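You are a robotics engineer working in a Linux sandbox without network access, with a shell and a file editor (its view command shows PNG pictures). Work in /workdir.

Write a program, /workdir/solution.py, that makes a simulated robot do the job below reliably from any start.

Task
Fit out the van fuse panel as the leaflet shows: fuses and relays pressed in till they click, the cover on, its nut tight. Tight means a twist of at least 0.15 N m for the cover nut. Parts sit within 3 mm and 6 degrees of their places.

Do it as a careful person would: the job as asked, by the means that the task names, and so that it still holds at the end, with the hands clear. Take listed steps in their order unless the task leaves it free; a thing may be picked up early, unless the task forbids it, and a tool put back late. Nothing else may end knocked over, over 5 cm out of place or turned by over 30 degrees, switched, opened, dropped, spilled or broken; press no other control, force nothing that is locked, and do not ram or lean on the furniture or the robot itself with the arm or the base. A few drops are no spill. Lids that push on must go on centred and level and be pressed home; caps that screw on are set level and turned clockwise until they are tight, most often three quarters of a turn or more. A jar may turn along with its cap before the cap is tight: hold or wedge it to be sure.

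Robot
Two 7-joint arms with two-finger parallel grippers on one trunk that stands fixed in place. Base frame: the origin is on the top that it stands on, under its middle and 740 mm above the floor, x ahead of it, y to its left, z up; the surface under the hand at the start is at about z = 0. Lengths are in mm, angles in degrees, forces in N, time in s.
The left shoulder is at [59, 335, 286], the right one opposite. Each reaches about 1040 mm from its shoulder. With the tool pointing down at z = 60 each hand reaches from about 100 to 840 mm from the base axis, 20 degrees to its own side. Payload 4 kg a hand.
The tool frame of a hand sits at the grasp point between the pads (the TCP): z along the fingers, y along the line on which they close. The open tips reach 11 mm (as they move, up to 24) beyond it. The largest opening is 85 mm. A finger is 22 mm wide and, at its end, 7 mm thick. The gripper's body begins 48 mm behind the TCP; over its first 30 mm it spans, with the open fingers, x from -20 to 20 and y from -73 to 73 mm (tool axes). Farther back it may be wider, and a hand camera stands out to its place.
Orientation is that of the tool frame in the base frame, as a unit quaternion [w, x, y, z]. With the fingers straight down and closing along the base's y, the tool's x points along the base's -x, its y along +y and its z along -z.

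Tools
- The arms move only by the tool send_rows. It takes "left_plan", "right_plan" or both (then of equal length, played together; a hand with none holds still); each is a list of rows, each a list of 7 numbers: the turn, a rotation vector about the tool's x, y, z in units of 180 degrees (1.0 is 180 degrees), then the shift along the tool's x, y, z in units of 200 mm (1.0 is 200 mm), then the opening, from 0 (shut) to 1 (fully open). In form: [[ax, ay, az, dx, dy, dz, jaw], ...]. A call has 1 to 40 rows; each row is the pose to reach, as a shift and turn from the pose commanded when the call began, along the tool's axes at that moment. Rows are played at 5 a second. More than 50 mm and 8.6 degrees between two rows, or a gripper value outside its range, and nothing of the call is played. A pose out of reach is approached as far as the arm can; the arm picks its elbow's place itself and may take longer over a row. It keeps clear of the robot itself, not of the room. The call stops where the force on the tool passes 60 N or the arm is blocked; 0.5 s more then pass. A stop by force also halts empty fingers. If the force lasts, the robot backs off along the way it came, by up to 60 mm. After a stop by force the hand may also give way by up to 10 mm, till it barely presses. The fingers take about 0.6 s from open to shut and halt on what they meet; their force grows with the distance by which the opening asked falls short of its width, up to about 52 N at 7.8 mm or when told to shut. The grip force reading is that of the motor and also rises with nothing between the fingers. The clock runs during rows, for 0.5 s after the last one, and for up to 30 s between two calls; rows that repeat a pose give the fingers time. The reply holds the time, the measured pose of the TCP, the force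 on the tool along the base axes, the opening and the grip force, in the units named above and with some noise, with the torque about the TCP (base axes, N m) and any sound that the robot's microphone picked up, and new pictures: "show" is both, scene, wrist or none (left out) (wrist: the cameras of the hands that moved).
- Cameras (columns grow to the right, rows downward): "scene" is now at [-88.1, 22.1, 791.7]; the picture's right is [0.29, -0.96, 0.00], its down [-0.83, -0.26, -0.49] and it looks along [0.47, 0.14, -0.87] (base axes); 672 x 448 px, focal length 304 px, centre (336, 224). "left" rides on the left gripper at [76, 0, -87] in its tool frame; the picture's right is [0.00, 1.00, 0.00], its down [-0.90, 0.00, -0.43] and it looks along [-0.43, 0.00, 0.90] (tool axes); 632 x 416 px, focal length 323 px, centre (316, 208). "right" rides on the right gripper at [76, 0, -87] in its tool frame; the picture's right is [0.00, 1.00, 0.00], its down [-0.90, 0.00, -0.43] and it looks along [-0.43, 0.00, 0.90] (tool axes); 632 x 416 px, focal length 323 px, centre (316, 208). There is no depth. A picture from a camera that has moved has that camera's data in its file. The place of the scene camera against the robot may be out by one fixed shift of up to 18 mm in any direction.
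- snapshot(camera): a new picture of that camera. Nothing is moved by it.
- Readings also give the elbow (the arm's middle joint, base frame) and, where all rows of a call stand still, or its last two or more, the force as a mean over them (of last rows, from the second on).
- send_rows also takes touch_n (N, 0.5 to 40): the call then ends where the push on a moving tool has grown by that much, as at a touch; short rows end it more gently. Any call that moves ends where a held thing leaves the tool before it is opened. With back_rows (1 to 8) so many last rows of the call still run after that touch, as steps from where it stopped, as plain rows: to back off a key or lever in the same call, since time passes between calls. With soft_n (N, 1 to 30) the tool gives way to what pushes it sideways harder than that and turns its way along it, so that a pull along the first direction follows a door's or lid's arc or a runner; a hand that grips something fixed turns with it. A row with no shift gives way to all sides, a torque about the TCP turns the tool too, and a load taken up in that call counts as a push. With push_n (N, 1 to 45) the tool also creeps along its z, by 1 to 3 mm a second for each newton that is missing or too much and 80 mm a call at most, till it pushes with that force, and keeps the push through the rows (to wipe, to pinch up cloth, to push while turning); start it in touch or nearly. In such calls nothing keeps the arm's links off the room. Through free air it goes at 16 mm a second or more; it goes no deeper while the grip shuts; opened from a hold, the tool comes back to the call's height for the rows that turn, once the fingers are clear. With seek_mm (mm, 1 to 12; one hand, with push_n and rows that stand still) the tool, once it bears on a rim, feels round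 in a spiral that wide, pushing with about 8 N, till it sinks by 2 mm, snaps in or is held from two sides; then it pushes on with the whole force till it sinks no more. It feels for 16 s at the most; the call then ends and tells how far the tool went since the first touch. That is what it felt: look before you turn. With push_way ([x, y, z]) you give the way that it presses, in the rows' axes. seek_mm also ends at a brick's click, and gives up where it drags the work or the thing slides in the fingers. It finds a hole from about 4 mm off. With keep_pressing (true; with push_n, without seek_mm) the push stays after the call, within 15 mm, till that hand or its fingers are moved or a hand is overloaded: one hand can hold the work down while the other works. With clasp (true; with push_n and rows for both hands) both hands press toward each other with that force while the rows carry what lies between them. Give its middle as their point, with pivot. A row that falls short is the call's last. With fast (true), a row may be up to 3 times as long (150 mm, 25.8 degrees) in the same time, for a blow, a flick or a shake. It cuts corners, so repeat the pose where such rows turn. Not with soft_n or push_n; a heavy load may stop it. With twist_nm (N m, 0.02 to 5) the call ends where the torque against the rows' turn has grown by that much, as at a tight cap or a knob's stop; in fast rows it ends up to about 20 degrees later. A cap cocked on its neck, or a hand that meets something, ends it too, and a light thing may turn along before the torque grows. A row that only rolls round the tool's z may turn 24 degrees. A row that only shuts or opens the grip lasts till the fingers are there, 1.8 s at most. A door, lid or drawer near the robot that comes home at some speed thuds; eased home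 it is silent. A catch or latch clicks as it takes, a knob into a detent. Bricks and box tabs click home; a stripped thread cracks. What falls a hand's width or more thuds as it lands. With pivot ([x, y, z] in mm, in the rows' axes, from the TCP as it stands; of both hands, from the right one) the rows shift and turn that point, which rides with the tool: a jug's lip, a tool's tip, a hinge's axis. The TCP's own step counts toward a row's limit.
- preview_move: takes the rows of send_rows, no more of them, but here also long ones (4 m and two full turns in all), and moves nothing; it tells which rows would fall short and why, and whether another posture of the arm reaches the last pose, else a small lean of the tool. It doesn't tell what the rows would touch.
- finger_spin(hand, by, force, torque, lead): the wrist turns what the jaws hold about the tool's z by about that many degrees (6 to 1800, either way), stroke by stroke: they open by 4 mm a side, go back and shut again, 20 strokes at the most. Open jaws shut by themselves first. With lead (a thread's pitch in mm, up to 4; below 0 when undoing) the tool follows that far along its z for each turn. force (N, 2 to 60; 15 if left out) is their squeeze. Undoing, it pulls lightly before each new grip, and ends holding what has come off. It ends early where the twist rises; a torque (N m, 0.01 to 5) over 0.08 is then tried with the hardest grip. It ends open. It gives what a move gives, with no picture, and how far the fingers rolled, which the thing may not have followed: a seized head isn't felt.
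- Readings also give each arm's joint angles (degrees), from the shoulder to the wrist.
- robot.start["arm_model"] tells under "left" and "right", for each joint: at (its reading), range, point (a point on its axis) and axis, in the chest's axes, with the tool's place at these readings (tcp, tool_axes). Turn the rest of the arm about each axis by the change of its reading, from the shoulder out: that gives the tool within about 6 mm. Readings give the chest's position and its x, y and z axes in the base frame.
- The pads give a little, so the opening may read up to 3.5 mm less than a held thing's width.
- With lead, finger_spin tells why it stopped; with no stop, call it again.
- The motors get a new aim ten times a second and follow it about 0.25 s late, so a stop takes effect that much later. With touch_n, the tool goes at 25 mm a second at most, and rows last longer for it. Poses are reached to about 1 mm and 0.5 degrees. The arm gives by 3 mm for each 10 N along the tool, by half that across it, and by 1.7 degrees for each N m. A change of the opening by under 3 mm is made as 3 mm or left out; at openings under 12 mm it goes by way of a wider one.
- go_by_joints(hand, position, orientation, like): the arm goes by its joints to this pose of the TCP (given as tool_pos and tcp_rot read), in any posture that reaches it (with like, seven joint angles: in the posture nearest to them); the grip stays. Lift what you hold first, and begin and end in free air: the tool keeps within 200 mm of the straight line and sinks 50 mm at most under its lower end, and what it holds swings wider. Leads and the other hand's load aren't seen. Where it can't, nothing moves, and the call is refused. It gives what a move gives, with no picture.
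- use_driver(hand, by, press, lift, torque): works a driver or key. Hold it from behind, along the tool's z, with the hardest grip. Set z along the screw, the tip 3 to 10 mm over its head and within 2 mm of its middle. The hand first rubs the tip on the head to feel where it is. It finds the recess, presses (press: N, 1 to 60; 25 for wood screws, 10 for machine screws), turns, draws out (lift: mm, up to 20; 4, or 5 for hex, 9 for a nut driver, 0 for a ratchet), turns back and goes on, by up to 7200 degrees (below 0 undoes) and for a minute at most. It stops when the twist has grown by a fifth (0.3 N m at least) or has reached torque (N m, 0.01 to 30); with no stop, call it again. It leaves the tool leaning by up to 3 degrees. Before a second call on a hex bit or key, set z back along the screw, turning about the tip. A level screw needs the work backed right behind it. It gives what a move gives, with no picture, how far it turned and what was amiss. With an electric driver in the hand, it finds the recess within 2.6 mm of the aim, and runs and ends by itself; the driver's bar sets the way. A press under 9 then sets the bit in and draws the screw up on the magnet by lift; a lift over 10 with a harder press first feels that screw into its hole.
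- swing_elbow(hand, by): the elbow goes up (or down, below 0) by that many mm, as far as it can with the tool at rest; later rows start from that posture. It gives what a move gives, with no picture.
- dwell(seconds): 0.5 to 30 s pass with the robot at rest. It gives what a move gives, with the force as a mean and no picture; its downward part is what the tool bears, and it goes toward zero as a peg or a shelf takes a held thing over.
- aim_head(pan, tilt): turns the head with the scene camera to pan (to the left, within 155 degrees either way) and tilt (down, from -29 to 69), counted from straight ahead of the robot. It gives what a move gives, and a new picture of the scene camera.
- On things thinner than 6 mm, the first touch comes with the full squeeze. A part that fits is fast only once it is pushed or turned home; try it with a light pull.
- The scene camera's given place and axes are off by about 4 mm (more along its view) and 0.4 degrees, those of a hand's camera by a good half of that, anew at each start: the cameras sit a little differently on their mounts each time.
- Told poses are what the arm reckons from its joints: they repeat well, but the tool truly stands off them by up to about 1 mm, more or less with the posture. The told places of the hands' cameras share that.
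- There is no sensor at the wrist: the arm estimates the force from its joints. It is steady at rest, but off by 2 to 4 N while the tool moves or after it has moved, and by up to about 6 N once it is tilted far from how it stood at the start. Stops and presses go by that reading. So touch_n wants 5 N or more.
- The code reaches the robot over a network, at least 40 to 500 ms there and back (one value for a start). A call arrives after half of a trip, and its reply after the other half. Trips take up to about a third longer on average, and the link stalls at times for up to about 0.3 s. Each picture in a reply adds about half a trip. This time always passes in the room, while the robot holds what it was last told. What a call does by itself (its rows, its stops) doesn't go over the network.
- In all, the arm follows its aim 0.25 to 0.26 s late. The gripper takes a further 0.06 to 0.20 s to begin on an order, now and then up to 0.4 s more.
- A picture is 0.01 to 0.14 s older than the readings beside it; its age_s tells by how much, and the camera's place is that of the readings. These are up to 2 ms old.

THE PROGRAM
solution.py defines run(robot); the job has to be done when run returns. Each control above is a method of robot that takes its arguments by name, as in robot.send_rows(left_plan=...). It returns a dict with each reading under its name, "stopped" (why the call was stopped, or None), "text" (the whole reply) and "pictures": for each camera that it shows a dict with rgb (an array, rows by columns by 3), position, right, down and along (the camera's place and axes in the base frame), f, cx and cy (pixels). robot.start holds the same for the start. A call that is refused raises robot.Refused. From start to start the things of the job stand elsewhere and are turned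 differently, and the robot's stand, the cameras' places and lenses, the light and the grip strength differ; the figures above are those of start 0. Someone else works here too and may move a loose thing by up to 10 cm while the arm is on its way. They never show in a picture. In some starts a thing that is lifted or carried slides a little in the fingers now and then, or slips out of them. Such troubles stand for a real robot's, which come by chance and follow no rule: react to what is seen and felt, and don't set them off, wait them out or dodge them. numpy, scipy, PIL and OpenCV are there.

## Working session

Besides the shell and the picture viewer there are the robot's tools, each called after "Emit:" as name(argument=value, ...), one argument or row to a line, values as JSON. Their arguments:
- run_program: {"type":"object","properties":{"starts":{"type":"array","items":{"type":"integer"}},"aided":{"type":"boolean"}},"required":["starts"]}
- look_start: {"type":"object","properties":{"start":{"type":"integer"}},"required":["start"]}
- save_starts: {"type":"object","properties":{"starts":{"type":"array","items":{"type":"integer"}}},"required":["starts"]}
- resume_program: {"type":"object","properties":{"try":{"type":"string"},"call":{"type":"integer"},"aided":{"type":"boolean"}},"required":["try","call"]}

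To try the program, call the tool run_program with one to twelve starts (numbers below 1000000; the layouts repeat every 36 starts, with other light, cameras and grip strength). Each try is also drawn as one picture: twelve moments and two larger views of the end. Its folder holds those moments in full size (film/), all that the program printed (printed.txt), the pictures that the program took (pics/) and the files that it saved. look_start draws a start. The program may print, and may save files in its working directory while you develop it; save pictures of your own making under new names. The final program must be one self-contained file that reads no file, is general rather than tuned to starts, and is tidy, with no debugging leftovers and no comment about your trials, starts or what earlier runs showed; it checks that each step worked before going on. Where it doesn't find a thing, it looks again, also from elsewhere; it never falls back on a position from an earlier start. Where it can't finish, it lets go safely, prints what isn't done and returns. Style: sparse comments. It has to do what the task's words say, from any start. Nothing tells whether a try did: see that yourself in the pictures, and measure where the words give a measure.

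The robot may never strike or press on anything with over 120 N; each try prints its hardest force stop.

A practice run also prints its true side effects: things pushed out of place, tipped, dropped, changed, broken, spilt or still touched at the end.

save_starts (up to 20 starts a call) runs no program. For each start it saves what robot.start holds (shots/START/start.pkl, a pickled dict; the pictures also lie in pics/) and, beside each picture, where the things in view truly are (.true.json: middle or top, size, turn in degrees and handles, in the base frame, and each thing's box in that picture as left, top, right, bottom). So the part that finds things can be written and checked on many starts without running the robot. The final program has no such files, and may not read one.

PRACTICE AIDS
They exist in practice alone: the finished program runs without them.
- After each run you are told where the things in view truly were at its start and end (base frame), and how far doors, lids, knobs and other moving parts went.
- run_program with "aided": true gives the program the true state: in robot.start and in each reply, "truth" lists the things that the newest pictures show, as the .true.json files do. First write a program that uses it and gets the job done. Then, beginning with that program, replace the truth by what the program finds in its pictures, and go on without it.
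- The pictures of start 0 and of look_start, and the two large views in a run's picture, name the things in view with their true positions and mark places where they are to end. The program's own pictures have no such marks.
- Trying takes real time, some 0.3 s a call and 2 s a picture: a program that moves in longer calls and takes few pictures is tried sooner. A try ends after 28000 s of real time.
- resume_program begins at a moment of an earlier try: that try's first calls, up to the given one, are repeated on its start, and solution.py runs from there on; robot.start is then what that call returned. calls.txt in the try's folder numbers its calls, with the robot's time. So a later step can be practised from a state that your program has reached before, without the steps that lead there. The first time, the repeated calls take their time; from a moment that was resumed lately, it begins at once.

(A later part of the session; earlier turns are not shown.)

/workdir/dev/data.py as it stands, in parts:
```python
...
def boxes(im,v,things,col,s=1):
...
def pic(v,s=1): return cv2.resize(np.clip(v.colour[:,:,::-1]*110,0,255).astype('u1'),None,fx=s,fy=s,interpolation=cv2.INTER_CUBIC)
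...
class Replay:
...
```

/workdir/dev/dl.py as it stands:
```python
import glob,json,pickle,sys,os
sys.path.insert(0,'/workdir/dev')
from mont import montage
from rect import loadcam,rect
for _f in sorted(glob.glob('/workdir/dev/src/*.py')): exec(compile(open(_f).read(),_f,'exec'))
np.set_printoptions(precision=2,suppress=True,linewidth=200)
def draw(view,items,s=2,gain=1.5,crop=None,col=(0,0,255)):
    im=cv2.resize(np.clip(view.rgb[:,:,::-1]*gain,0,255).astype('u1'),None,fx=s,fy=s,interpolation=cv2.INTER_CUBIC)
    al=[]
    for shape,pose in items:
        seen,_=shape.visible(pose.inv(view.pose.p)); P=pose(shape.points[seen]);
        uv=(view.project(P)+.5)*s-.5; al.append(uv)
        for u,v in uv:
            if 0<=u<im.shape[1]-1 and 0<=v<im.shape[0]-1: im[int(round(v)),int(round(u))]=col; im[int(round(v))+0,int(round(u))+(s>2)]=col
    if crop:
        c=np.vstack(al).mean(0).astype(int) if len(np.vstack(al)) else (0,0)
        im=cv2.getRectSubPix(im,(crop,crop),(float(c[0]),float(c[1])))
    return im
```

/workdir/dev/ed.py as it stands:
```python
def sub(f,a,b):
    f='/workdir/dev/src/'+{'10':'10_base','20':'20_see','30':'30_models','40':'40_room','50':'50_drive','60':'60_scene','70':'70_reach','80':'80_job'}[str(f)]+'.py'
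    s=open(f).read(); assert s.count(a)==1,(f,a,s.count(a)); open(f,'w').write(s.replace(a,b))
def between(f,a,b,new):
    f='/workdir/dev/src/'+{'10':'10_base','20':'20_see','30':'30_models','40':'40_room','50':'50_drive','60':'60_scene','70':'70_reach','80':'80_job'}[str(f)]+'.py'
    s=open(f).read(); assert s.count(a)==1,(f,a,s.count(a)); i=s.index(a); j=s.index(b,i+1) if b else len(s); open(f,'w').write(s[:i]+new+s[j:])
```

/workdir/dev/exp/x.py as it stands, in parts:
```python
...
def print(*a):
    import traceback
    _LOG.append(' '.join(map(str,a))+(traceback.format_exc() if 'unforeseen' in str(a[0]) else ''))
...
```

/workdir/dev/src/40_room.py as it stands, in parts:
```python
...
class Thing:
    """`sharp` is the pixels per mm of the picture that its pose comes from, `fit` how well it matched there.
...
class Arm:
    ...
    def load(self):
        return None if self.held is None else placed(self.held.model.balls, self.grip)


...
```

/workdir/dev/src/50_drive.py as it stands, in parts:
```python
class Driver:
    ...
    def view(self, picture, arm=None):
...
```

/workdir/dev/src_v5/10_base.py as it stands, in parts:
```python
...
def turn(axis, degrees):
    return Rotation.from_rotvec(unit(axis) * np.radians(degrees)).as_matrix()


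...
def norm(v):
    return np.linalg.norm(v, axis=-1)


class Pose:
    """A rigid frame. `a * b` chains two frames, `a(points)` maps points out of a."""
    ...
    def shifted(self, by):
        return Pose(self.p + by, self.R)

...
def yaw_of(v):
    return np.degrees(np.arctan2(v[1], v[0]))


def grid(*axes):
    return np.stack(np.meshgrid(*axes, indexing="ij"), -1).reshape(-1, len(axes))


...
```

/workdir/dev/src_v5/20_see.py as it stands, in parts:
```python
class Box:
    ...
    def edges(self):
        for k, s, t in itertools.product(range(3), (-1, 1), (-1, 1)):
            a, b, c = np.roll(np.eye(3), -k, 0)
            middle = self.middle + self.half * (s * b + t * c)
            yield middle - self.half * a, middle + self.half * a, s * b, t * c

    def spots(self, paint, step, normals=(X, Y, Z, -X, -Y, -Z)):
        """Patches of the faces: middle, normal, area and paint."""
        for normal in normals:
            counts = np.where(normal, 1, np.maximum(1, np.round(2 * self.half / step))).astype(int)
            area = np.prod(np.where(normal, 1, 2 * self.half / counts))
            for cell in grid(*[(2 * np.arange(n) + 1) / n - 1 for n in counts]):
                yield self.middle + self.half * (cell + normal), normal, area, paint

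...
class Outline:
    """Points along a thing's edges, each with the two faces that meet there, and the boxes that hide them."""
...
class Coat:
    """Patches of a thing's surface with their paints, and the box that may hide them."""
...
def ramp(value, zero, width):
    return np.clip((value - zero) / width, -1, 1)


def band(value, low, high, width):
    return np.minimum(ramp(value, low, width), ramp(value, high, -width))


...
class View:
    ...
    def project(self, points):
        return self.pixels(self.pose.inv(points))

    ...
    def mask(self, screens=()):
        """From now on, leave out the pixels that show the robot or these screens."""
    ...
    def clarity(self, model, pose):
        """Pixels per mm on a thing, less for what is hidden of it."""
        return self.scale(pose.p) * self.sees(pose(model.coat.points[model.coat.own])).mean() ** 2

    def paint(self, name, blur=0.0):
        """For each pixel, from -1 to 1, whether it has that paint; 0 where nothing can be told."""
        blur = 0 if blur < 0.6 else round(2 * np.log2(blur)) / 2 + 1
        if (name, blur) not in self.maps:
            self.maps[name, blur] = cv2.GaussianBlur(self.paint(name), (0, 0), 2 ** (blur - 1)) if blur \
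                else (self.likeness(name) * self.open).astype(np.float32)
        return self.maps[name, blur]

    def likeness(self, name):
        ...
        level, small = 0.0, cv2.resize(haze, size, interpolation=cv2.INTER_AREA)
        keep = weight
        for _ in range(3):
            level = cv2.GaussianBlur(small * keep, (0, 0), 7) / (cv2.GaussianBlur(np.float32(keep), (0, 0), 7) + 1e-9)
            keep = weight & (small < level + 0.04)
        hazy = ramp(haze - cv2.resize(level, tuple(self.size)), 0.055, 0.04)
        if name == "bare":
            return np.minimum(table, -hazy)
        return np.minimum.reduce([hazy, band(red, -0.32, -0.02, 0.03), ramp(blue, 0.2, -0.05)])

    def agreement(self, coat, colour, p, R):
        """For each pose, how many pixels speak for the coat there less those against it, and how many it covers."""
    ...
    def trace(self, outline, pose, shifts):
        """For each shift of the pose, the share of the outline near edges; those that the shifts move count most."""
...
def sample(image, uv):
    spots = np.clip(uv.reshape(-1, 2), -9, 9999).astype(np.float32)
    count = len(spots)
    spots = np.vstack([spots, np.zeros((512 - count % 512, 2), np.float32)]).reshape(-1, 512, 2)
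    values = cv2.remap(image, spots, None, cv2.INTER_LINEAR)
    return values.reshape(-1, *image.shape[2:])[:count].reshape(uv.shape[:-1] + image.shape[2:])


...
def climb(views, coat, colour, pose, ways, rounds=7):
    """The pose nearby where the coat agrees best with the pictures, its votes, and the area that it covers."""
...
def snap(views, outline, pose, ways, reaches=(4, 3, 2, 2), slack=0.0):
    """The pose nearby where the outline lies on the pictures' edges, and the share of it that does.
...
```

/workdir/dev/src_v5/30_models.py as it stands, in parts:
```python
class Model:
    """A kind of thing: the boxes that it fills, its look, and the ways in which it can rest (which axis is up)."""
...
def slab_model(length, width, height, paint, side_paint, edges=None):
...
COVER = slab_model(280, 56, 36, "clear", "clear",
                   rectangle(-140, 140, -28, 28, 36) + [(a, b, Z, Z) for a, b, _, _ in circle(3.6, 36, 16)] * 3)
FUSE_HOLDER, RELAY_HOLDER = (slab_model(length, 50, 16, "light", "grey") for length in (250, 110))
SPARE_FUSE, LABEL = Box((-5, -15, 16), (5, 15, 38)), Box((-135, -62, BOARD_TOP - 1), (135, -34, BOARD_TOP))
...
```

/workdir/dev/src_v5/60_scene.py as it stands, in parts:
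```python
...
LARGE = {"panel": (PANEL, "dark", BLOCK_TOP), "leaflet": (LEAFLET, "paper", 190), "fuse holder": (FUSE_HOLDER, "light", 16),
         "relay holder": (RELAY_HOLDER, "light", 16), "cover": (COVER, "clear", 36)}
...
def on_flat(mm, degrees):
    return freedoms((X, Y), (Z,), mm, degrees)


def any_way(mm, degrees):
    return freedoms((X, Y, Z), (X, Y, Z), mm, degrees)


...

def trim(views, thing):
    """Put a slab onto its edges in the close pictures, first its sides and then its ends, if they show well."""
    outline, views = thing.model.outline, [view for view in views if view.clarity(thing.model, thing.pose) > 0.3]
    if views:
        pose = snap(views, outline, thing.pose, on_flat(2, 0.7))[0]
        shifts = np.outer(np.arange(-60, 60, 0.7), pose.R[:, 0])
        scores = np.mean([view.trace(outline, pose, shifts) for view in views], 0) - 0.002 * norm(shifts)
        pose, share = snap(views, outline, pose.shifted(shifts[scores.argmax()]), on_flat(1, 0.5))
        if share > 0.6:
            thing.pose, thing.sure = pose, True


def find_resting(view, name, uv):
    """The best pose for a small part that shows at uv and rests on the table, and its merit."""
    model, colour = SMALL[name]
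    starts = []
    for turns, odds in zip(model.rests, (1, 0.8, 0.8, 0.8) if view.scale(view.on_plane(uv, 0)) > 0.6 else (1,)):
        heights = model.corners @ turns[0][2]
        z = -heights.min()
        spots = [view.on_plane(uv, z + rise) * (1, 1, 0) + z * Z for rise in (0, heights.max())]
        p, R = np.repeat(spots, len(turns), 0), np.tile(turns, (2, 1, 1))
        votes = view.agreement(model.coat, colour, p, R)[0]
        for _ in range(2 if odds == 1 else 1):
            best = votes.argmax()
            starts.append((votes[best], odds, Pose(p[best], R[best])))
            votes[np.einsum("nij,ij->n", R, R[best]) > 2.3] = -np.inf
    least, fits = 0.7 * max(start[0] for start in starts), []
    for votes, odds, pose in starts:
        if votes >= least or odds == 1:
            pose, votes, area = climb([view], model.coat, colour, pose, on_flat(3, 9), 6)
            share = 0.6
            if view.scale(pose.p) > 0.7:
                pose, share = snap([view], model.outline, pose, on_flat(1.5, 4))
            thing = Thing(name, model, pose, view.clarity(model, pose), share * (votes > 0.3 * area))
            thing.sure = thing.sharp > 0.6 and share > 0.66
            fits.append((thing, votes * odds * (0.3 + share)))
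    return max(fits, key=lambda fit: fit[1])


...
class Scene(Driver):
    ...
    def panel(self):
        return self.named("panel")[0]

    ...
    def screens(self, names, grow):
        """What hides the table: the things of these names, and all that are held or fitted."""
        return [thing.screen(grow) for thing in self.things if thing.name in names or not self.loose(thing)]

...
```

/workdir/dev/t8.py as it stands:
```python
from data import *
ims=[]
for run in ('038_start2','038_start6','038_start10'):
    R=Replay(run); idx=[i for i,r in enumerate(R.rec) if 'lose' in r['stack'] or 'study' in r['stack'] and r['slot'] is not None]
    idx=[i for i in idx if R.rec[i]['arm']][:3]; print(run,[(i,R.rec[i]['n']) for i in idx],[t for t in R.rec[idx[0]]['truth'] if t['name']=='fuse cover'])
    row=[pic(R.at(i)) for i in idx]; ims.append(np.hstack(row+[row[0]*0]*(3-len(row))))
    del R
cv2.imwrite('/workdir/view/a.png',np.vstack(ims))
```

```bash
cd /workdir/dev; export OMP_NUM_THREADS=1 OPENBLAS_NUM_THREADS=1; ls -la ../runs/038_start*/records.pkl; python3 - <<'E'
import pickle
for s in (2,6,10):
    p=f'/workdir/runs/038_start{s}/records.pkl'
    r=pickle.load(open(p,'rb')); print(len(r))
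    if len(r)>60: pickle.dump(r[:60],open(p,'wb'))
    del r
E
python3 t8.py
```

```text
-rw-r--r-- 1 agent agent 23161462 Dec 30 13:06 ../runs/038_start10/records.pkl
-rw-r--r-- 1 agent agent 23738677 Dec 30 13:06 ../runs/038_start2/records.pkl
-rw-r--r-- 1 agent agent 21885232 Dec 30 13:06 ../runs/038_start6/records.pkl
-rw-r--r-- 1 agent agent 10453373 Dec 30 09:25 ../runs/038_start9/records.pkl
60
60
60
038_start2 [(13, 39), (15, 43), (16, 46)] [{'name': 'fuse cover', 'centre': [315.0, 250.0, 44.0], 'size': [280.0, 56.0, 36.0], 'yaw': -135.0, 'tilt': 0, 'foot_top_z': [26.0, 62.0]}]
038_start6 [(12, 32), (14, 35), (15, 37)] [{'name': 'fuse cover', 'centre': [245.0, -200.0, 44.0], 'size': [280.0, 56.0, 36.0], 'yaw': 90.0, 'tilt': 0, 'foot_top_z': [26.0, 62.0]}]
038_start10 [(12, 32), (14, 35), (15, 37)] [{'name': 'fuse cover', 'centre': [245.0, -155.0, 63.0], 'size': [280.0, 56.0, 36.0], 'yaw': 73.0, 'tilt': 5, 'foot_top_z': [33.0, 92.0]}]
```

View /workdir/view/a.png

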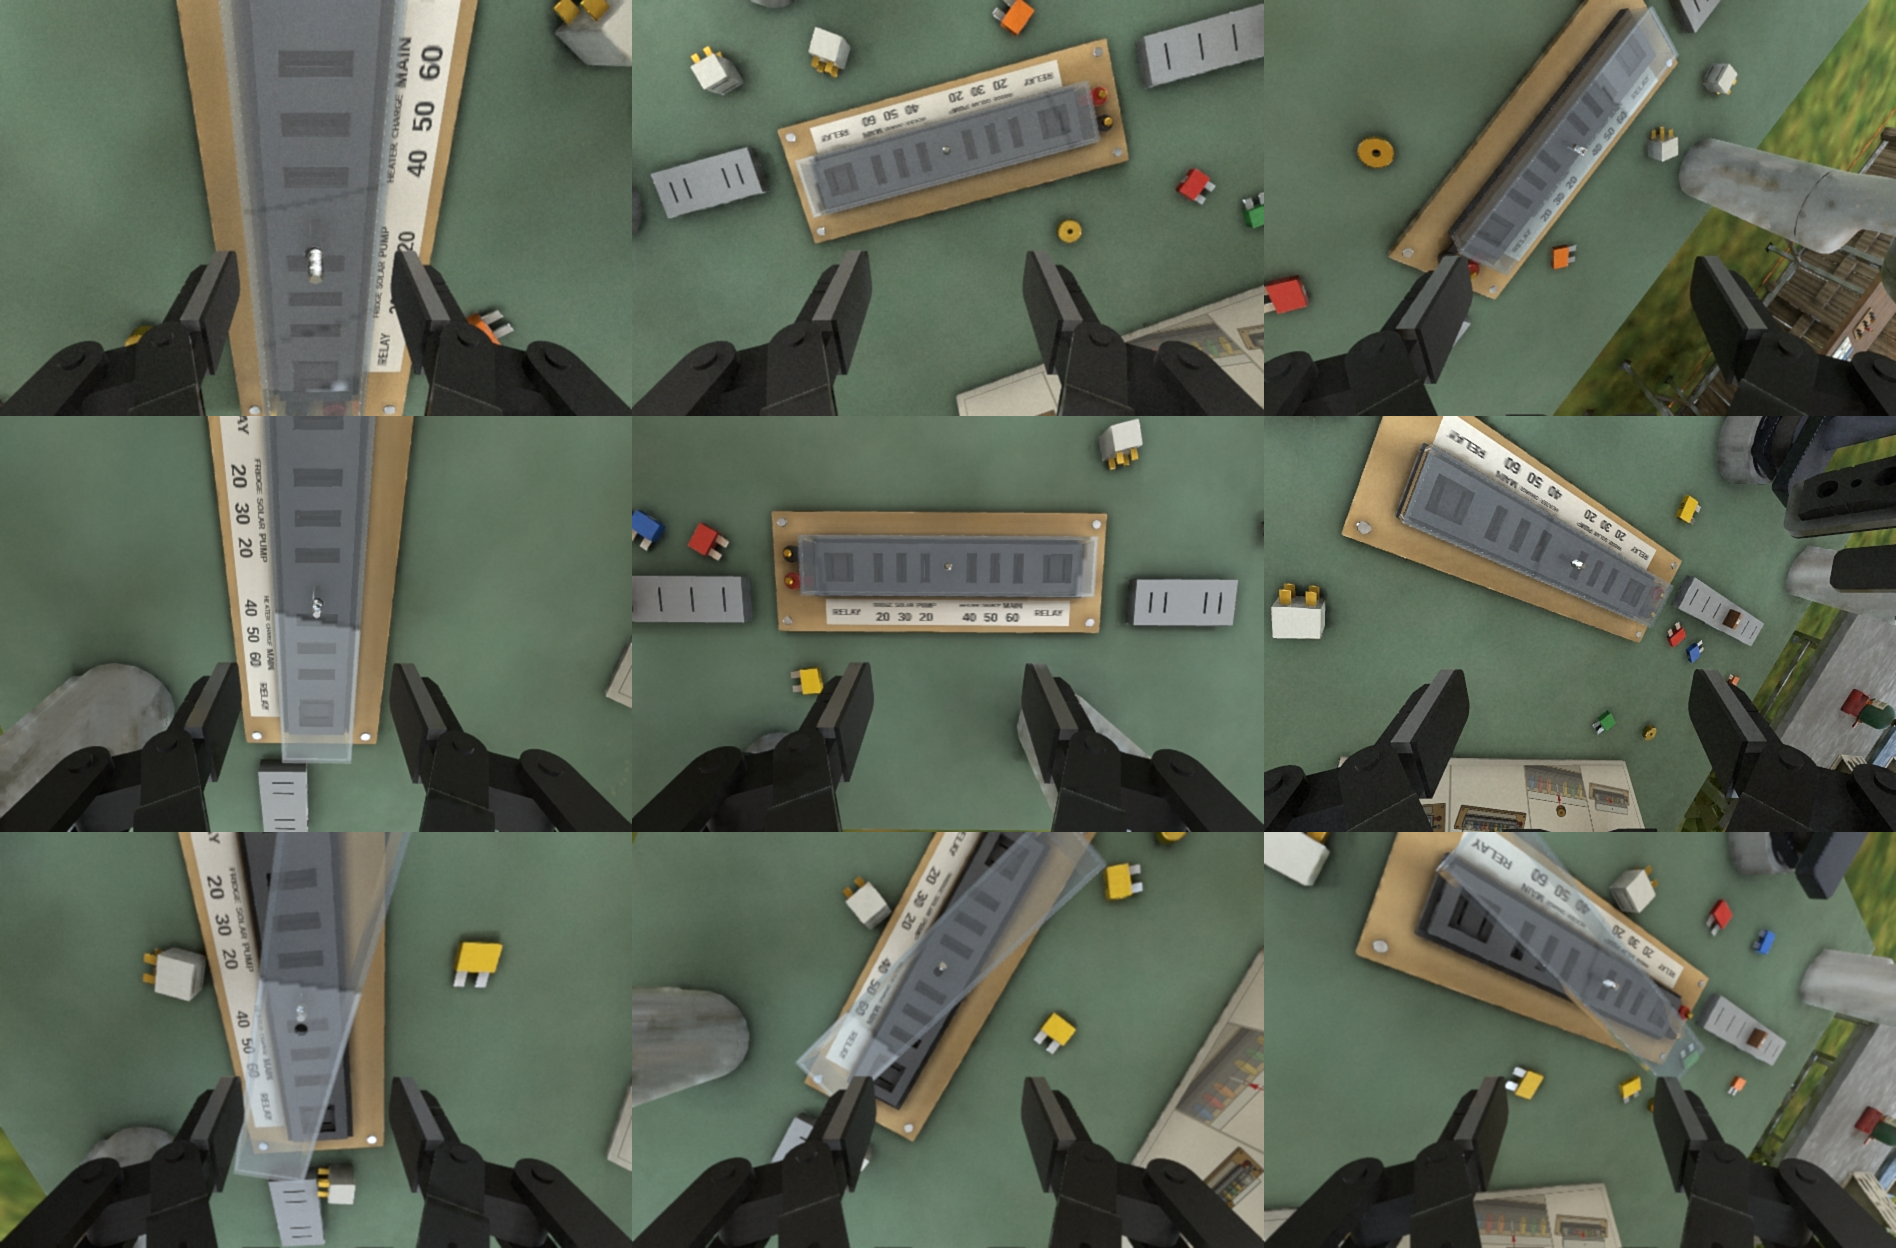

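```bash
cd /workdir/runs; for d in 0[23][0-9]_start*; do [ -f $d/log.txt ] || continue; awk -v d=$d '/=== FIT/{n++} /DROP/{inj=1} /LOSE/{ if(inj){s=s" ("n")"; inj=0} else s=s" "n} /SLID/{sl=sl" "n} END{print d, "steps",n,"| lost:"s,"| slid:"sl}' $d/log.txt; done
```

```text
033_start3 steps 2 | lost: (1) (2) | slid:
033_start31 steps 1 | lost: (1) | slid:
033_start5 steps 3 | lost: 1 (1) (2) 3 (3) | slid: 2
034_start3 steps 1 | lost: | slid:
034_start31 steps 10 | lost: (1) (2) (3) (4) (5) (6) (7) (8) (10) | slid: 7
034_start5 steps 10 | lost: (1) (2) (3) (4) (5) (6) (7) (8) (10) | slid: 2 3 7
036_start19 steps 10 | lost: | slid:
036_start3 steps 10 | lost: | slid:
036_start32 steps 10 | lost: | slid: 5
037_start39 steps 10 | lost: 1 1 7 | slid: 5 8
037_start47 steps 10 | lost: 1 4 4 | slid:
037_start56 steps 10 | lost: | slid:
037_start68 steps 10 | lost: | slid:
038_start10 steps 1 | lost: (1) | slid:
038_start2 steps 1 | lost: (1) | slid:
038_start6 steps 1 | lost: (1) | slid:
038_start9 steps 2 | lost: (1) | slid:
```

```bash
cd /workdir/dev; export OMP_NUM_THREADS=1 OPENBLAS_NUM_THREADS=1; cat > t9.py <<'E'
from data import *
ims=[]
for run,idx in (('038_start2',(15,16)),('038_start6',(14,15)),('038_start10',(14,15))):
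    R=Replay(run)
    for i in idx:
        v=R.at(i); c=v.colour
        red,blue=np.log(c[...,0]/c[...,1]),np.log(c[...,2]/c[...,1]); bright=c.max(2)
        P=R.D.panel.pose
        def at(p):
            uv=v.project(P(np.array([p],float))); return np.array([sample(cv2.blur(a,(3,3)),uv)[0] for a in (red,blue,bright)])
        print(run,i,'block',at((-90,0,34)),at((10,10,34)),at((90,0,34)),'board',at((-100,45,12)),at((100,45,12)),at((155,0,12)))
        g=lambda a:cv2.cvtColor(np.uint8(np.clip(a*127+128,0,255)),cv2.COLOR_GRAY2BGR)
        ims.append(np.hstack([pic(v),g(v.paint('clear')),g(np.maximum.reduce([v.paint('dark'),v.paint('tan'),v.paint('bare')]))]))
    del R
cv2.imwrite('/workdir/view/a.png',np.vstack(ims[2:]))
E
python3 t9.py
```

```text
038_start2 15 block [-0.02  0.01  1.01] [-0.04  0.03  1.  ] [-0.04  0.03  1.05] board [ 0.17 -0.35  1.23] [ 0.17 -0.36  1.23] [-0.01 -0.06  1.43]
038_start2 16 block [-0.05  0.03  0.94] [-0.05  0.05  0.97] [-0.06  0.05  1.32] board [ 0.17 -0.37  1.21] [ 0.17 -0.36  1.33] [-0.02 -0.03  1.31]
038_start6 14 block [-0.03  0.03  0.92] [-0.04  0.04  0.95] [-0.04  0.04  1.01] board [ 0.18 -0.36  1.23] [ 0.19 -0.35  1.34] [ 0.   -0.04  1.38]
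038_start6 15 block [-0.04  0.03  0.95] [-0.05  0.03  0.98] [-0.06  0.04  1.05] board [ 0.18 -0.37  1.28] [ 0.18 -0.38  1.38] [ 0.17 -0.36  1.51]
038_start10 14 block [-0.05  0.03  0.96] [-0.06  0.05  0.96] [-0.06  0.05  1.13] board [ 0.06 -0.15  1.21] [ 0.17 -0.35  1.22] [-0.09 -0.07  0.43]
038_start10 15 block [-0.05  0.02  0.98] [-0.05  0.03  0.97] [-0.05  0.04  0.8 ] board [ 0.05 -0.13  1.24] [ 0.18 -0.36  1.25] [ 0.18 -0.37  1.42]
```

View /workdir/view/a.png

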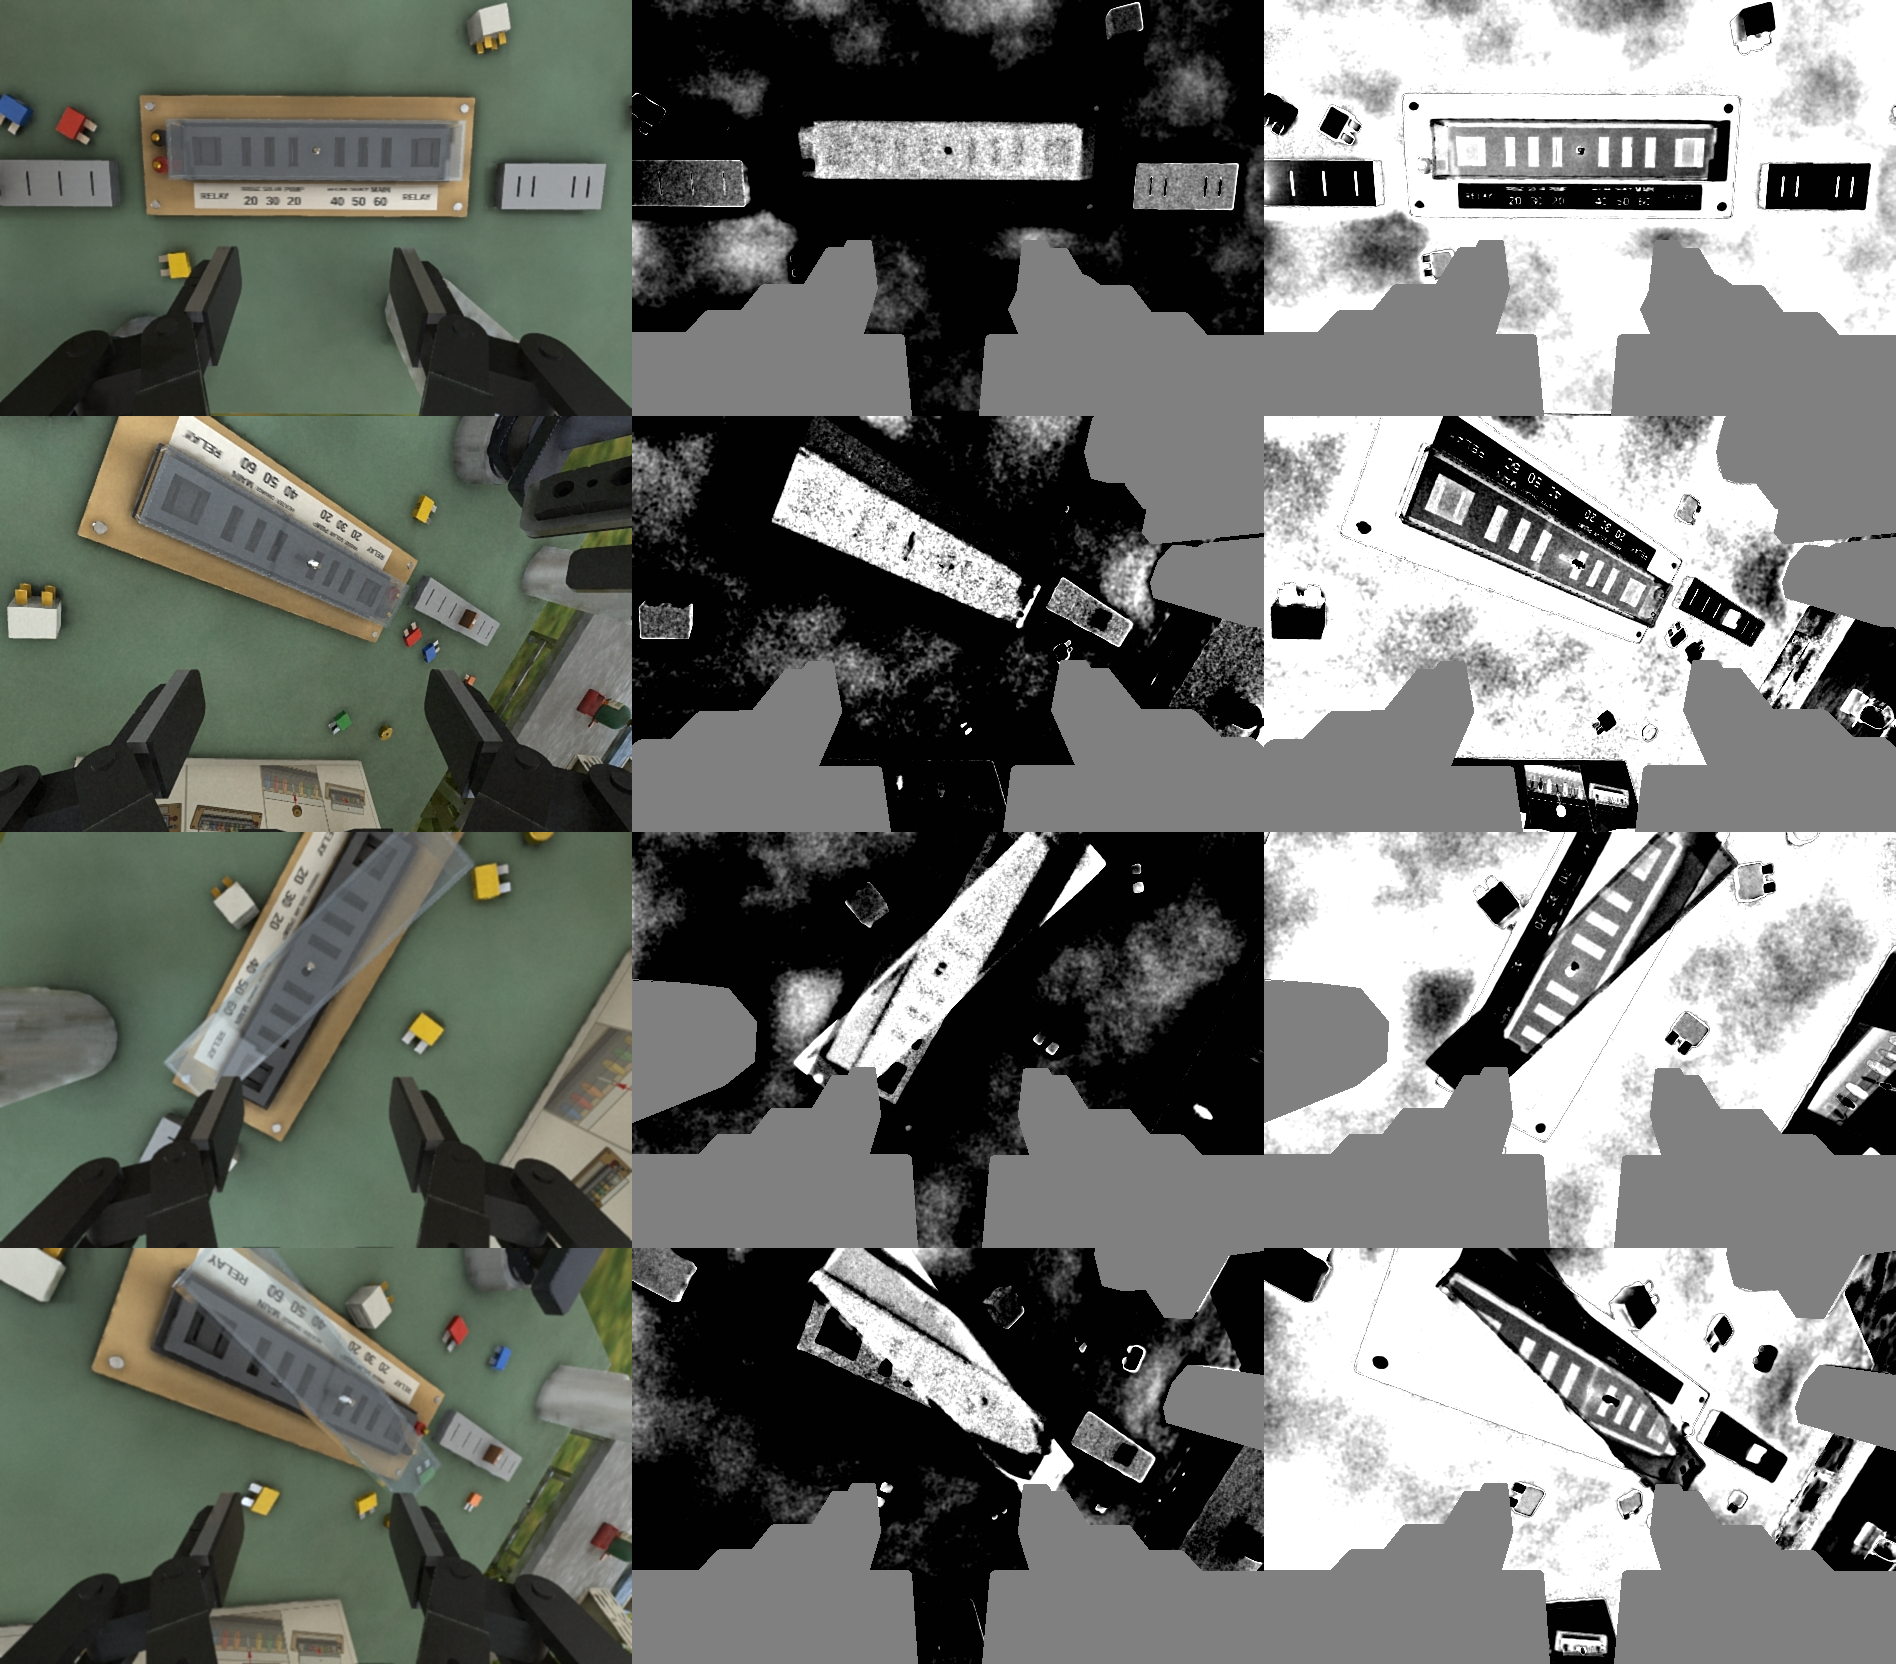

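```bash
cd /workdir/dev; export OMP_NUM_THREADS=1 OPENBLAS_NUM_THREADS=1; cp -r src src_v6; cat > e.py <<'E'
from ed import *
sub(20,'''        return np.minimum.reduce([hazy, band(red, -0.32, -0.02, 0.03), ramp(blue, 0.2, -0.05)])
''','''        clear = np.minimum.reduce([hazy, band(red, -0.32, -0.02, 0.03), ramp(blue, 0.2, -0.05)])
        if name == "clear":
            return clear
        # Whatever lies under it is veiled: neither dark nor strong in colour.
        pale = np.minimum(band(red, -0.09, 0.11, 0.03), band(blue, -0.24, 0.2, 0.05))
        return np.minimum(np.maximum(clear, pale), ramp(bright, 0.68, 0.1))
''')
sub(30,'''FUSE_HOLDER, RELAY_HOLDER =''','''FALLEN_COVER = slab_model(280, 56, 36, "veiled", "veiled")
FUSE_HOLDER, RELAY_HOLDER =''')
sub(60,'''def find_resting(''','''def find_fallen(views, point):
    """The cover near the point, where it may lie on other things."""
    coat, outline, turns = FALLEN_COVER.coat, FALLEN_COVER.outline, np.array(COVER.rests[0])
    seeds = grid(*[np.arange(-120, 121, 20)] * 2, (5, 35)) + point * (1, 1, 0)
    p, R = np.repeat(seeds, len(turns), 0), np.tile(turns, (len(seeds), 1, 1))
    votes, fits = sum(view.agreement(coat, None, p, R)[0] for view in views), []
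    for _ in range(8):
        best = votes.argmax()
        pose = Pose(p[best], R[best])
        for mm, degrees in ((15, 6), (6, 4)):
            pose, merit, area = climb(views, coat, None, pose, any_way(mm, degrees))
        for _ in range(2):
            pose = snap(views, outline, pose, any_way(3, 3), (7, 5, 4, 3), 0.6)[0]
            pose, share = slide(views, outline, pose, any_way(1.5, 1.5))
        fits.append(Thing("cover", COVER, pose, max(view.clarity(COVER, pose) for view in views), share * (merit > 0.4 * area)))
        votes[(norm(p - p[best]) < 25) & (R[:, :, 0] @ R[best, :, 0] > 0.99)] = -np.inf
    return max(fits, key=lambda thing: thing.fit)


def find_resting(''')
between(60,'def trim(views, thing):','def find_fallen(','''def slide(views, outline, pose, ways):
    """Shift a slab lengthwise till its ends lie on edges, then snap it."""
    shifts = np.outer(np.arange(-60, 60, 0.7), pose.R[:, 0])
    scores = np.mean([view.trace(outline, pose, shifts) for view in views], 0) - 0.002 * norm(shifts)
    return snap(views, outline, pose.shifted(shifts[scores.argmax()]), ways)


def trim(views, thing):
    """Put a slab onto its edges in the close pictures, first its sides and then its ends, if they show well."""
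    outline, views = thing.model.outline, [view for view in views if view.clarity(thing.model, thing.pose) > 0.3]
    if views:
        pose, share = slide(views, outline, snap(views, outline, thing.pose, on_flat(2, 0.7))[0], on_flat(1, 0.5))
        if share > 0.6:
            thing.pose, thing.sure = pose, True


''')
E
python3 e.py; cat > t10.py <<'E'
from data import *
import time
ims=[]
def show(run,idx):
    R=Replay(run); V=[R.at(i) for i in idx]; D=R.D
    T=[t for v in V for t in v.truth if t['name']=='fuse cover'][-1]
    for v in V: v.mask(D.screens(list(LARGE)[1:4],3)+[(D.panel.pose,[LABEL],1)])
    t0=time.time(); t=find_fallen(V,np.array(T['centre'])+(25,-15,0))
    print(run,T,'\n   ',t.pose((0,0,18)),yaw_of(t.pose.R[:,0]),t.pose.R[2],t.fit,time.time()-t0)
    row=[boxes(pic(v),v,[t],(0,0,255)) for v in V]
    row+=[cv2.cvtColor(np.uint8(V[0].paint('veiled')*127+128),cv2.COLOR_GRAY2BGR)]
    ims.append(np.hstack(row))
for run,idx in (('038_start2',(15,16)),('038_start6',(14,15)),('038_start10',(14,15))): show(run,idx)
cv2.imwrite('/workdir/view/a.png',np.vstack(ims))
E
python3 t10.py
```

```text
038_start2 {'name': 'fuse cover', 'centre': [315.0, 250.0, 44.0], 'size': [280.0, 56.0, 36.0], 'yaw': -135.0, 'tilt': 0, 'foot_top_z': [26.0, 62.0]} 
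    [315.06 250.27  41.99] 45.01921084410017 [-0.    0.03  1.  ] 0.8848684210526315 1.5064661502838135
038_start6 {'name': 'fuse cover', 'centre': [245.0, -200.0, 44.0], 'size': [280.0, 56.0, 36.0], 'yaw': 90.0, 'tilt': 0, 'foot_top_z': [26.0, 62.0]} 
    [ 245.5  -200.22   43.23] 89.99311543296585 [ 0.01 -0.01  1.  ] 0.9831081081081081 1.4580492973327637
038_start10 {'name': 'fuse cover', 'centre': [245.0, -155.0, 63.0], 'size': [280.0, 56.0, 36.0], 'yaw': 73.0, 'tilt': 5, 'foot_top_z': [33.0, 92.0]} 
    [ 245.03 -145.08   26.97] 74.32711011099357 [ 0.25 -0.17  0.95] 0.4040854374729461 1.5517330169677734
```

View /workdir/view/a.png

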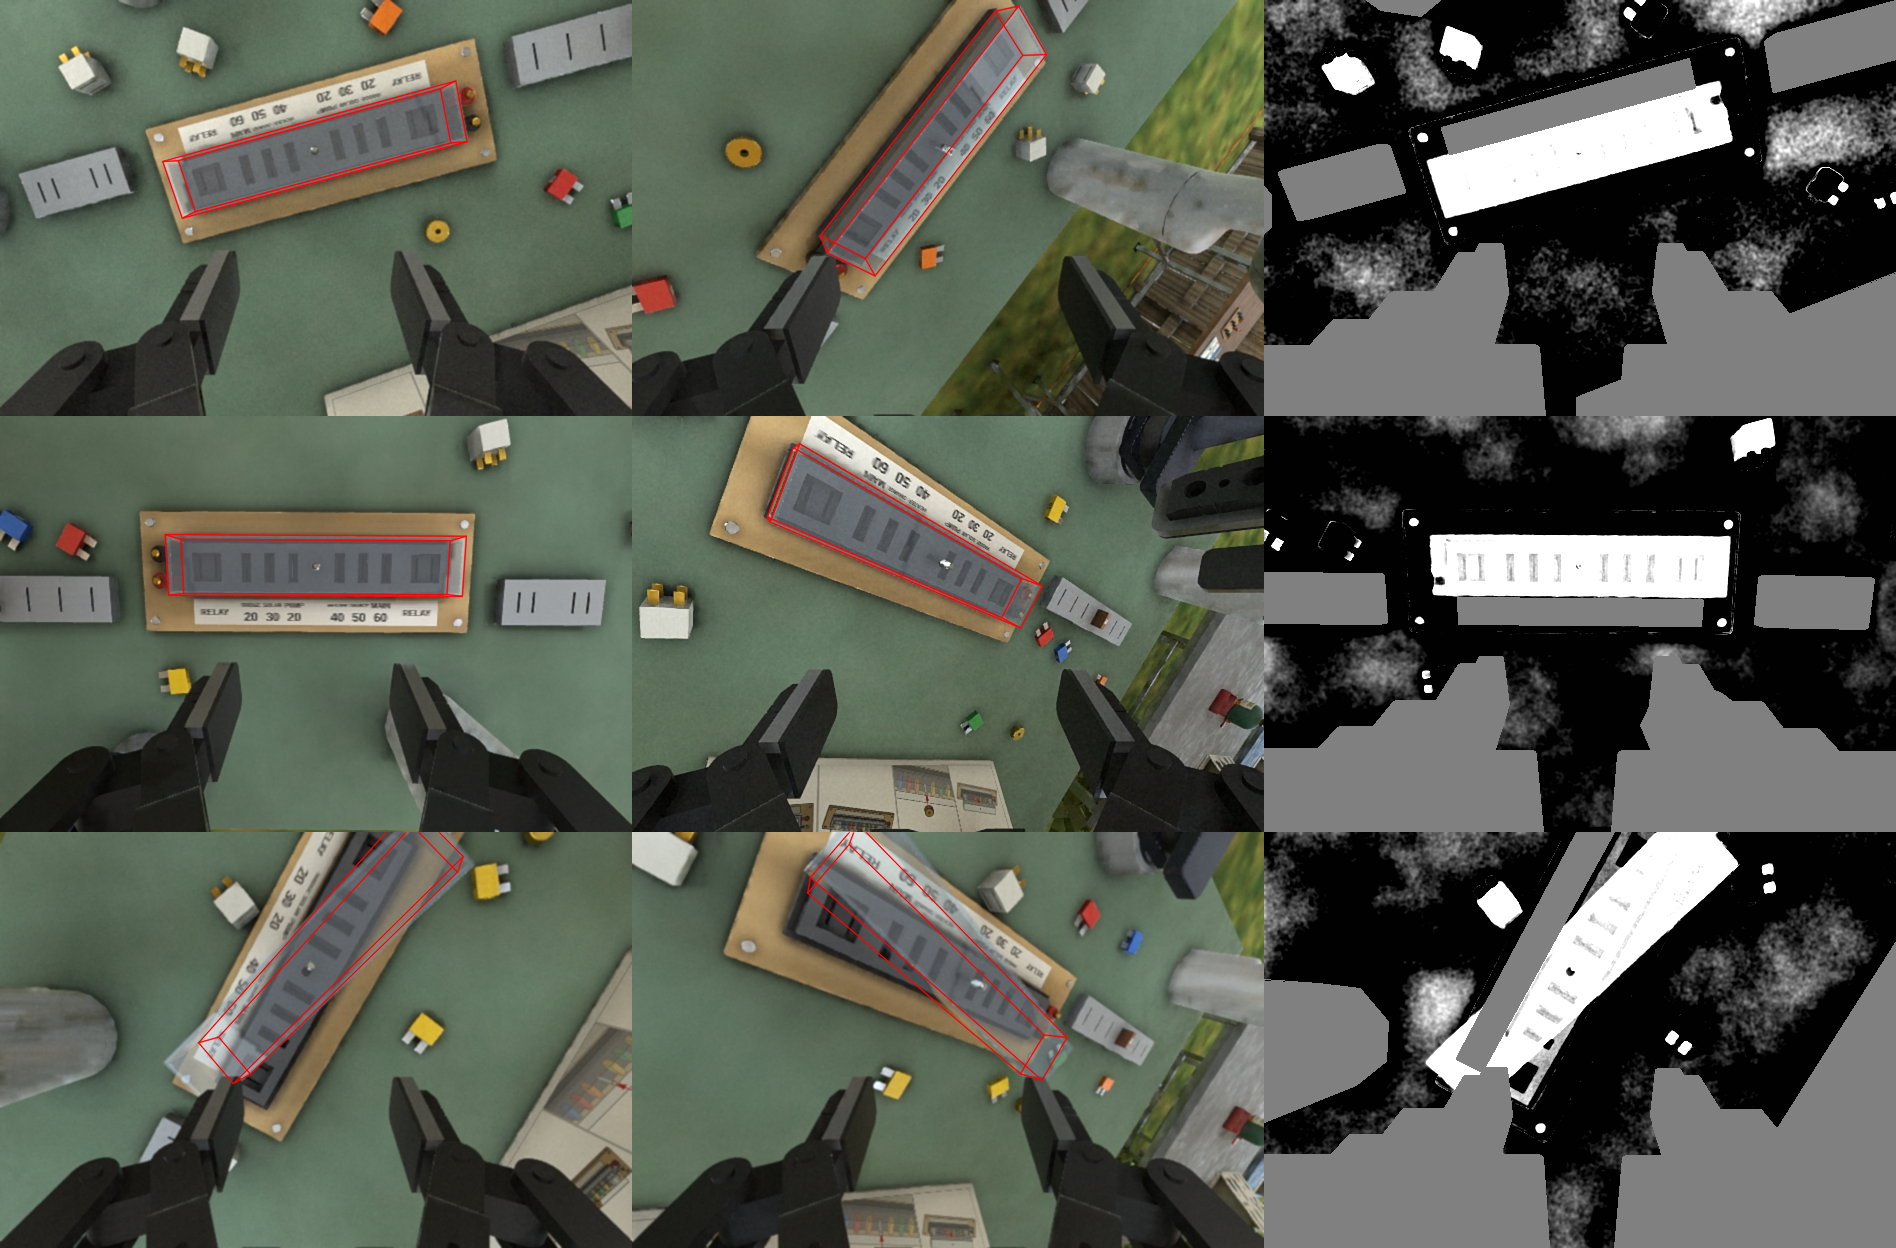

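```bash
cd /workdir/dev; export OMP_NUM_THREADS=1 OPENBLAS_NUM_THREADS=1; sed -i 's/ramp(bright, 0.68, 0.1))/ramp(bright, 0.77, 0.08))/' src/20_see.py; cat > t11.py <<'E'
from data import *
R=Replay('038_start10'); V=[R.at(i) for i in (14,15)]; D=R.D
for v in V: v.mask(D.screens(list(LARGE)[1:4],3)+[(D.panel.pose,[LABEL],1)])
views=V; point=np.array([270,-170,63.])
coat, outline, turns = FALLEN_COVER.coat, FALLEN_COVER.outline, np.array(COVER.rests[0])
seeds = grid(*[np.arange(-120, 121, 20)] * 2, (5, 25,45)) + point * (1, 1, 0)
p, R = np.repeat(seeds, len(turns), 0), np.tile(turns, (len(seeds), 1, 1))
votes, fits = sum(view.agreement(coat, None, p, R)[0] for view in views), []
f=lambda pose:f'{pose((0,0,18)).round()} {yaw_of(pose.R[:,0]):.1f} {pose.R[2].round(2)}'
for _ in range(8):
    best = votes.argmax()
    pose = Pose(p[best], R[best]); s=f(pose)
    for mm, degrees in ((15, 6), (10,5),(6, 4),(6,4)):
        pose, merit, area = climb(views, coat, None, pose, any_way(mm, degrees))
    s+=f' | {f(pose)} {merit:.0f} {area:.0f}'
    for _ in range(2):
        pose = snap(views, outline, pose, any_way(3, 3), (7, 5, 4, 3), 0.6)[0]
        pose, share = slide(views, outline, pose, any_way(1.5, 1.5))
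    print(s,'|',f(pose),round(share,2))
    votes[(norm(p - p[best]) < 25) & (R[:, :, 0] @ R[best, :, 0] > 0.99)] = -np.inf
ims=[]
for s in (-1,1):
    pose=Pose((245,-155,63),turn(Z,73)@turn(Y,5*s))*Pose((0,0,-18))
    print(s,np.sum([v.agreement(coat,None,pose.p[None],pose.R[None]) for v in V],0).ravel())
    pose,share=snap(views, outline, pose, any_way(3, 3), (7, 5, 4, 3,2), 0.6); print(f(pose),share)
    ims.append(np.hstack([boxes(pic(v),v,[Thing('cover',COVER,pose)],(0,0,255)) for v in V]))
cv2.imwrite('/workdir/view/a.png',np.vstack(ims))
E
python3 t11.py
```

```text
[ 250. -130.   43.] 70.0 [0. 0. 1.] | [ 243. -140.   36.] 72.4 [ 0.1  -0.31  0.94] 6507 9231 | [ 244. -149.   38.] 72.6 [ 0.09 -0.34  0.93] 0.4
[ 250. -110.   23.] 70.0 [0. 0. 1.] | [ 243. -139.   33.] 72.3 [ 0.14 -0.33  0.94] 6522 9246 | [ 242. -152.   36.] 72.7 [ 0.09 -0.37  0.93] 0.4
[ 250. -130.   43.] 80.0 [0. 0. 1.] | [ 246. -135.   15.] 74.8 [ 0.26 -0.27  0.93] 7131 10307 | [ 245. -142.   21.] 74.3 [ 0.26 -0.22  0.94] 0.33
[ 250. -150.   63.] 70.0 [0. 0. 1.] | [ 239. -155.   41.] 72.3 [ 0.1  -0.23  0.97] 6393 8844 | [ 244. -157.   61.] 72.6 [ 0.09 -0.07  0.99] 0.61
[ 230. -170.   23.] 70.0 [0. 0. 1.] | [ 244. -134.   14.] 73.6 [ 0.25 -0.36  0.9 ] 7143 10133 | [ 241. -152.   14.] 75.3 [ 0.31 -0.26  0.91] 0.34
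[ 250. -110.   23.] 80.0 [0. 0. 1.] | [ 250. -114.   10.] 73.4 [ 0.32 -0.37  0.87] 7126 10417 | [ 240. -148.   -4.] 72.9 [ 0.35 -0.24  0.9 ] 0.41
[270. -70.  23.] 70.0 [0. 0. 1.] | [256. -85. -25.] 76.3 [ 0.33 -0.42  0.85] 7126 11501 | [ 249. -113.  -22.] 77.0 [ 0.24 -0.36  0.9 ] 0.32
[ 250. -150.   63.] 80.0 [0. 0. 1.] | [ 245. -136.   17.] 73.9 [ 0.23 -0.36  0.91] 6804 9900 | [ 242. -153.   18.] 74.4 [ 0.3  -0.22  0.93] 0.32
-1 [5883.55 7846.11]
[ 245. -155.   63.] 72.7 [0.09 0.01 1.  ] 0.8733585499987311
1 [5548.12 7763.68]
[ 245. -156.   64.] 72.8 [0.07 0.   1.  ] 0.8111866391130856
```

```bash
cd /workdir/dev; export OMP_NUM_THREADS=1 OPENBLAS_NUM_THREADS=1; cat > e.py <<'E'
from ed import *
sub(30,'''FALLEN_COVER = slab_model(280, 56, 36, "veiled", "veiled")
''','''FALLEN_COVER = Model(COVER.boxes, Coat(COVER.body.spots("veiled", 10, (X, Y, Z, -X, -Y)), None, 2.5),
                     Outline(COVER.body.edges(), COVER.boxes, 4))
''')
E
python3 e.py; python3 t11.py
```

```text
[ 250. -130.   43.] 70.0 [0. 0. 1.] | [ 243. -152.   56.] 71.8 [ 0.11 -0.07  0.99] 23633 29745 | [ 245. -155.   63.] 72.6 [0.09 0.   1.  ] 0.86
[ 250. -150.   63.] 70.0 [0. 0. 1.] | [ 244. -152.   60.] 72.6 [0.11 0.13 0.99] 24434 28893 | [ 245. -155.   63.] 72.6 [0.09 0.   1.  ] 0.86
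[ 250. -130.   43.] 80.0 [0. 0. 1.] | [ 244. -153.   61.] 72.6 [0.1  0.13 0.99] 24423 28823 | [ 245. -155.   63.] 72.6 [0.09 0.   1.  ] 0.86
[ 250. -110.   23.] 70.0 [0. 0. 1.] | [ 241. -157.   54.] 72.2 [0.19 0.22 0.96] 24249 29460 | [ 242. -154.   61.] 72.5 [0.08 0.21 0.97] 0.84
[ 230. -170.   43.] 70.0 [0. 0. 1.] | [ 244. -153.   61.] 72.6 [0.1  0.14 0.99] 24433 28712 | [ 245. -155.   63.] 72.6 [0.09 0.   1.  ] 0.86
[ 250. -110.   23.] 80.0 [0. 0. 1.] | [ 243. -152.   60.] 72.5 [0.11 0.26 0.96] 24522 29339 | [ 242. -154.   61.] 72.6 [0.08 0.21 0.97] 0.83
[ 250. -150.   63.] 80.0 [0. 0. 1.] | [ 244. -151.   58.] 71.5 [ 0.11 -0.05  0.99] 23743 29770 | [ 245. -155.   63.] 72.6 [0.09 0.   1.  ] 0.86
[ 230. -190.   63.] 70.0 [0. 0. 1.] | [ 244. -152.   55.] 71.8 [ 0.11 -0.1   0.99] 23575 30080 | [ 245. -155.   63.] 72.6 [0.09 0.   1.  ] 0.86
-1 [23589.11 29687.33]
[ 245. -155.   63.] 72.7 [0.09 0.01 1.  ] 0.8733585499987311
1 [21513.7  28317.12]
[ 245. -156.   64.] 72.8 [0.07 0.   1.  ] 0.8111866391130856
```

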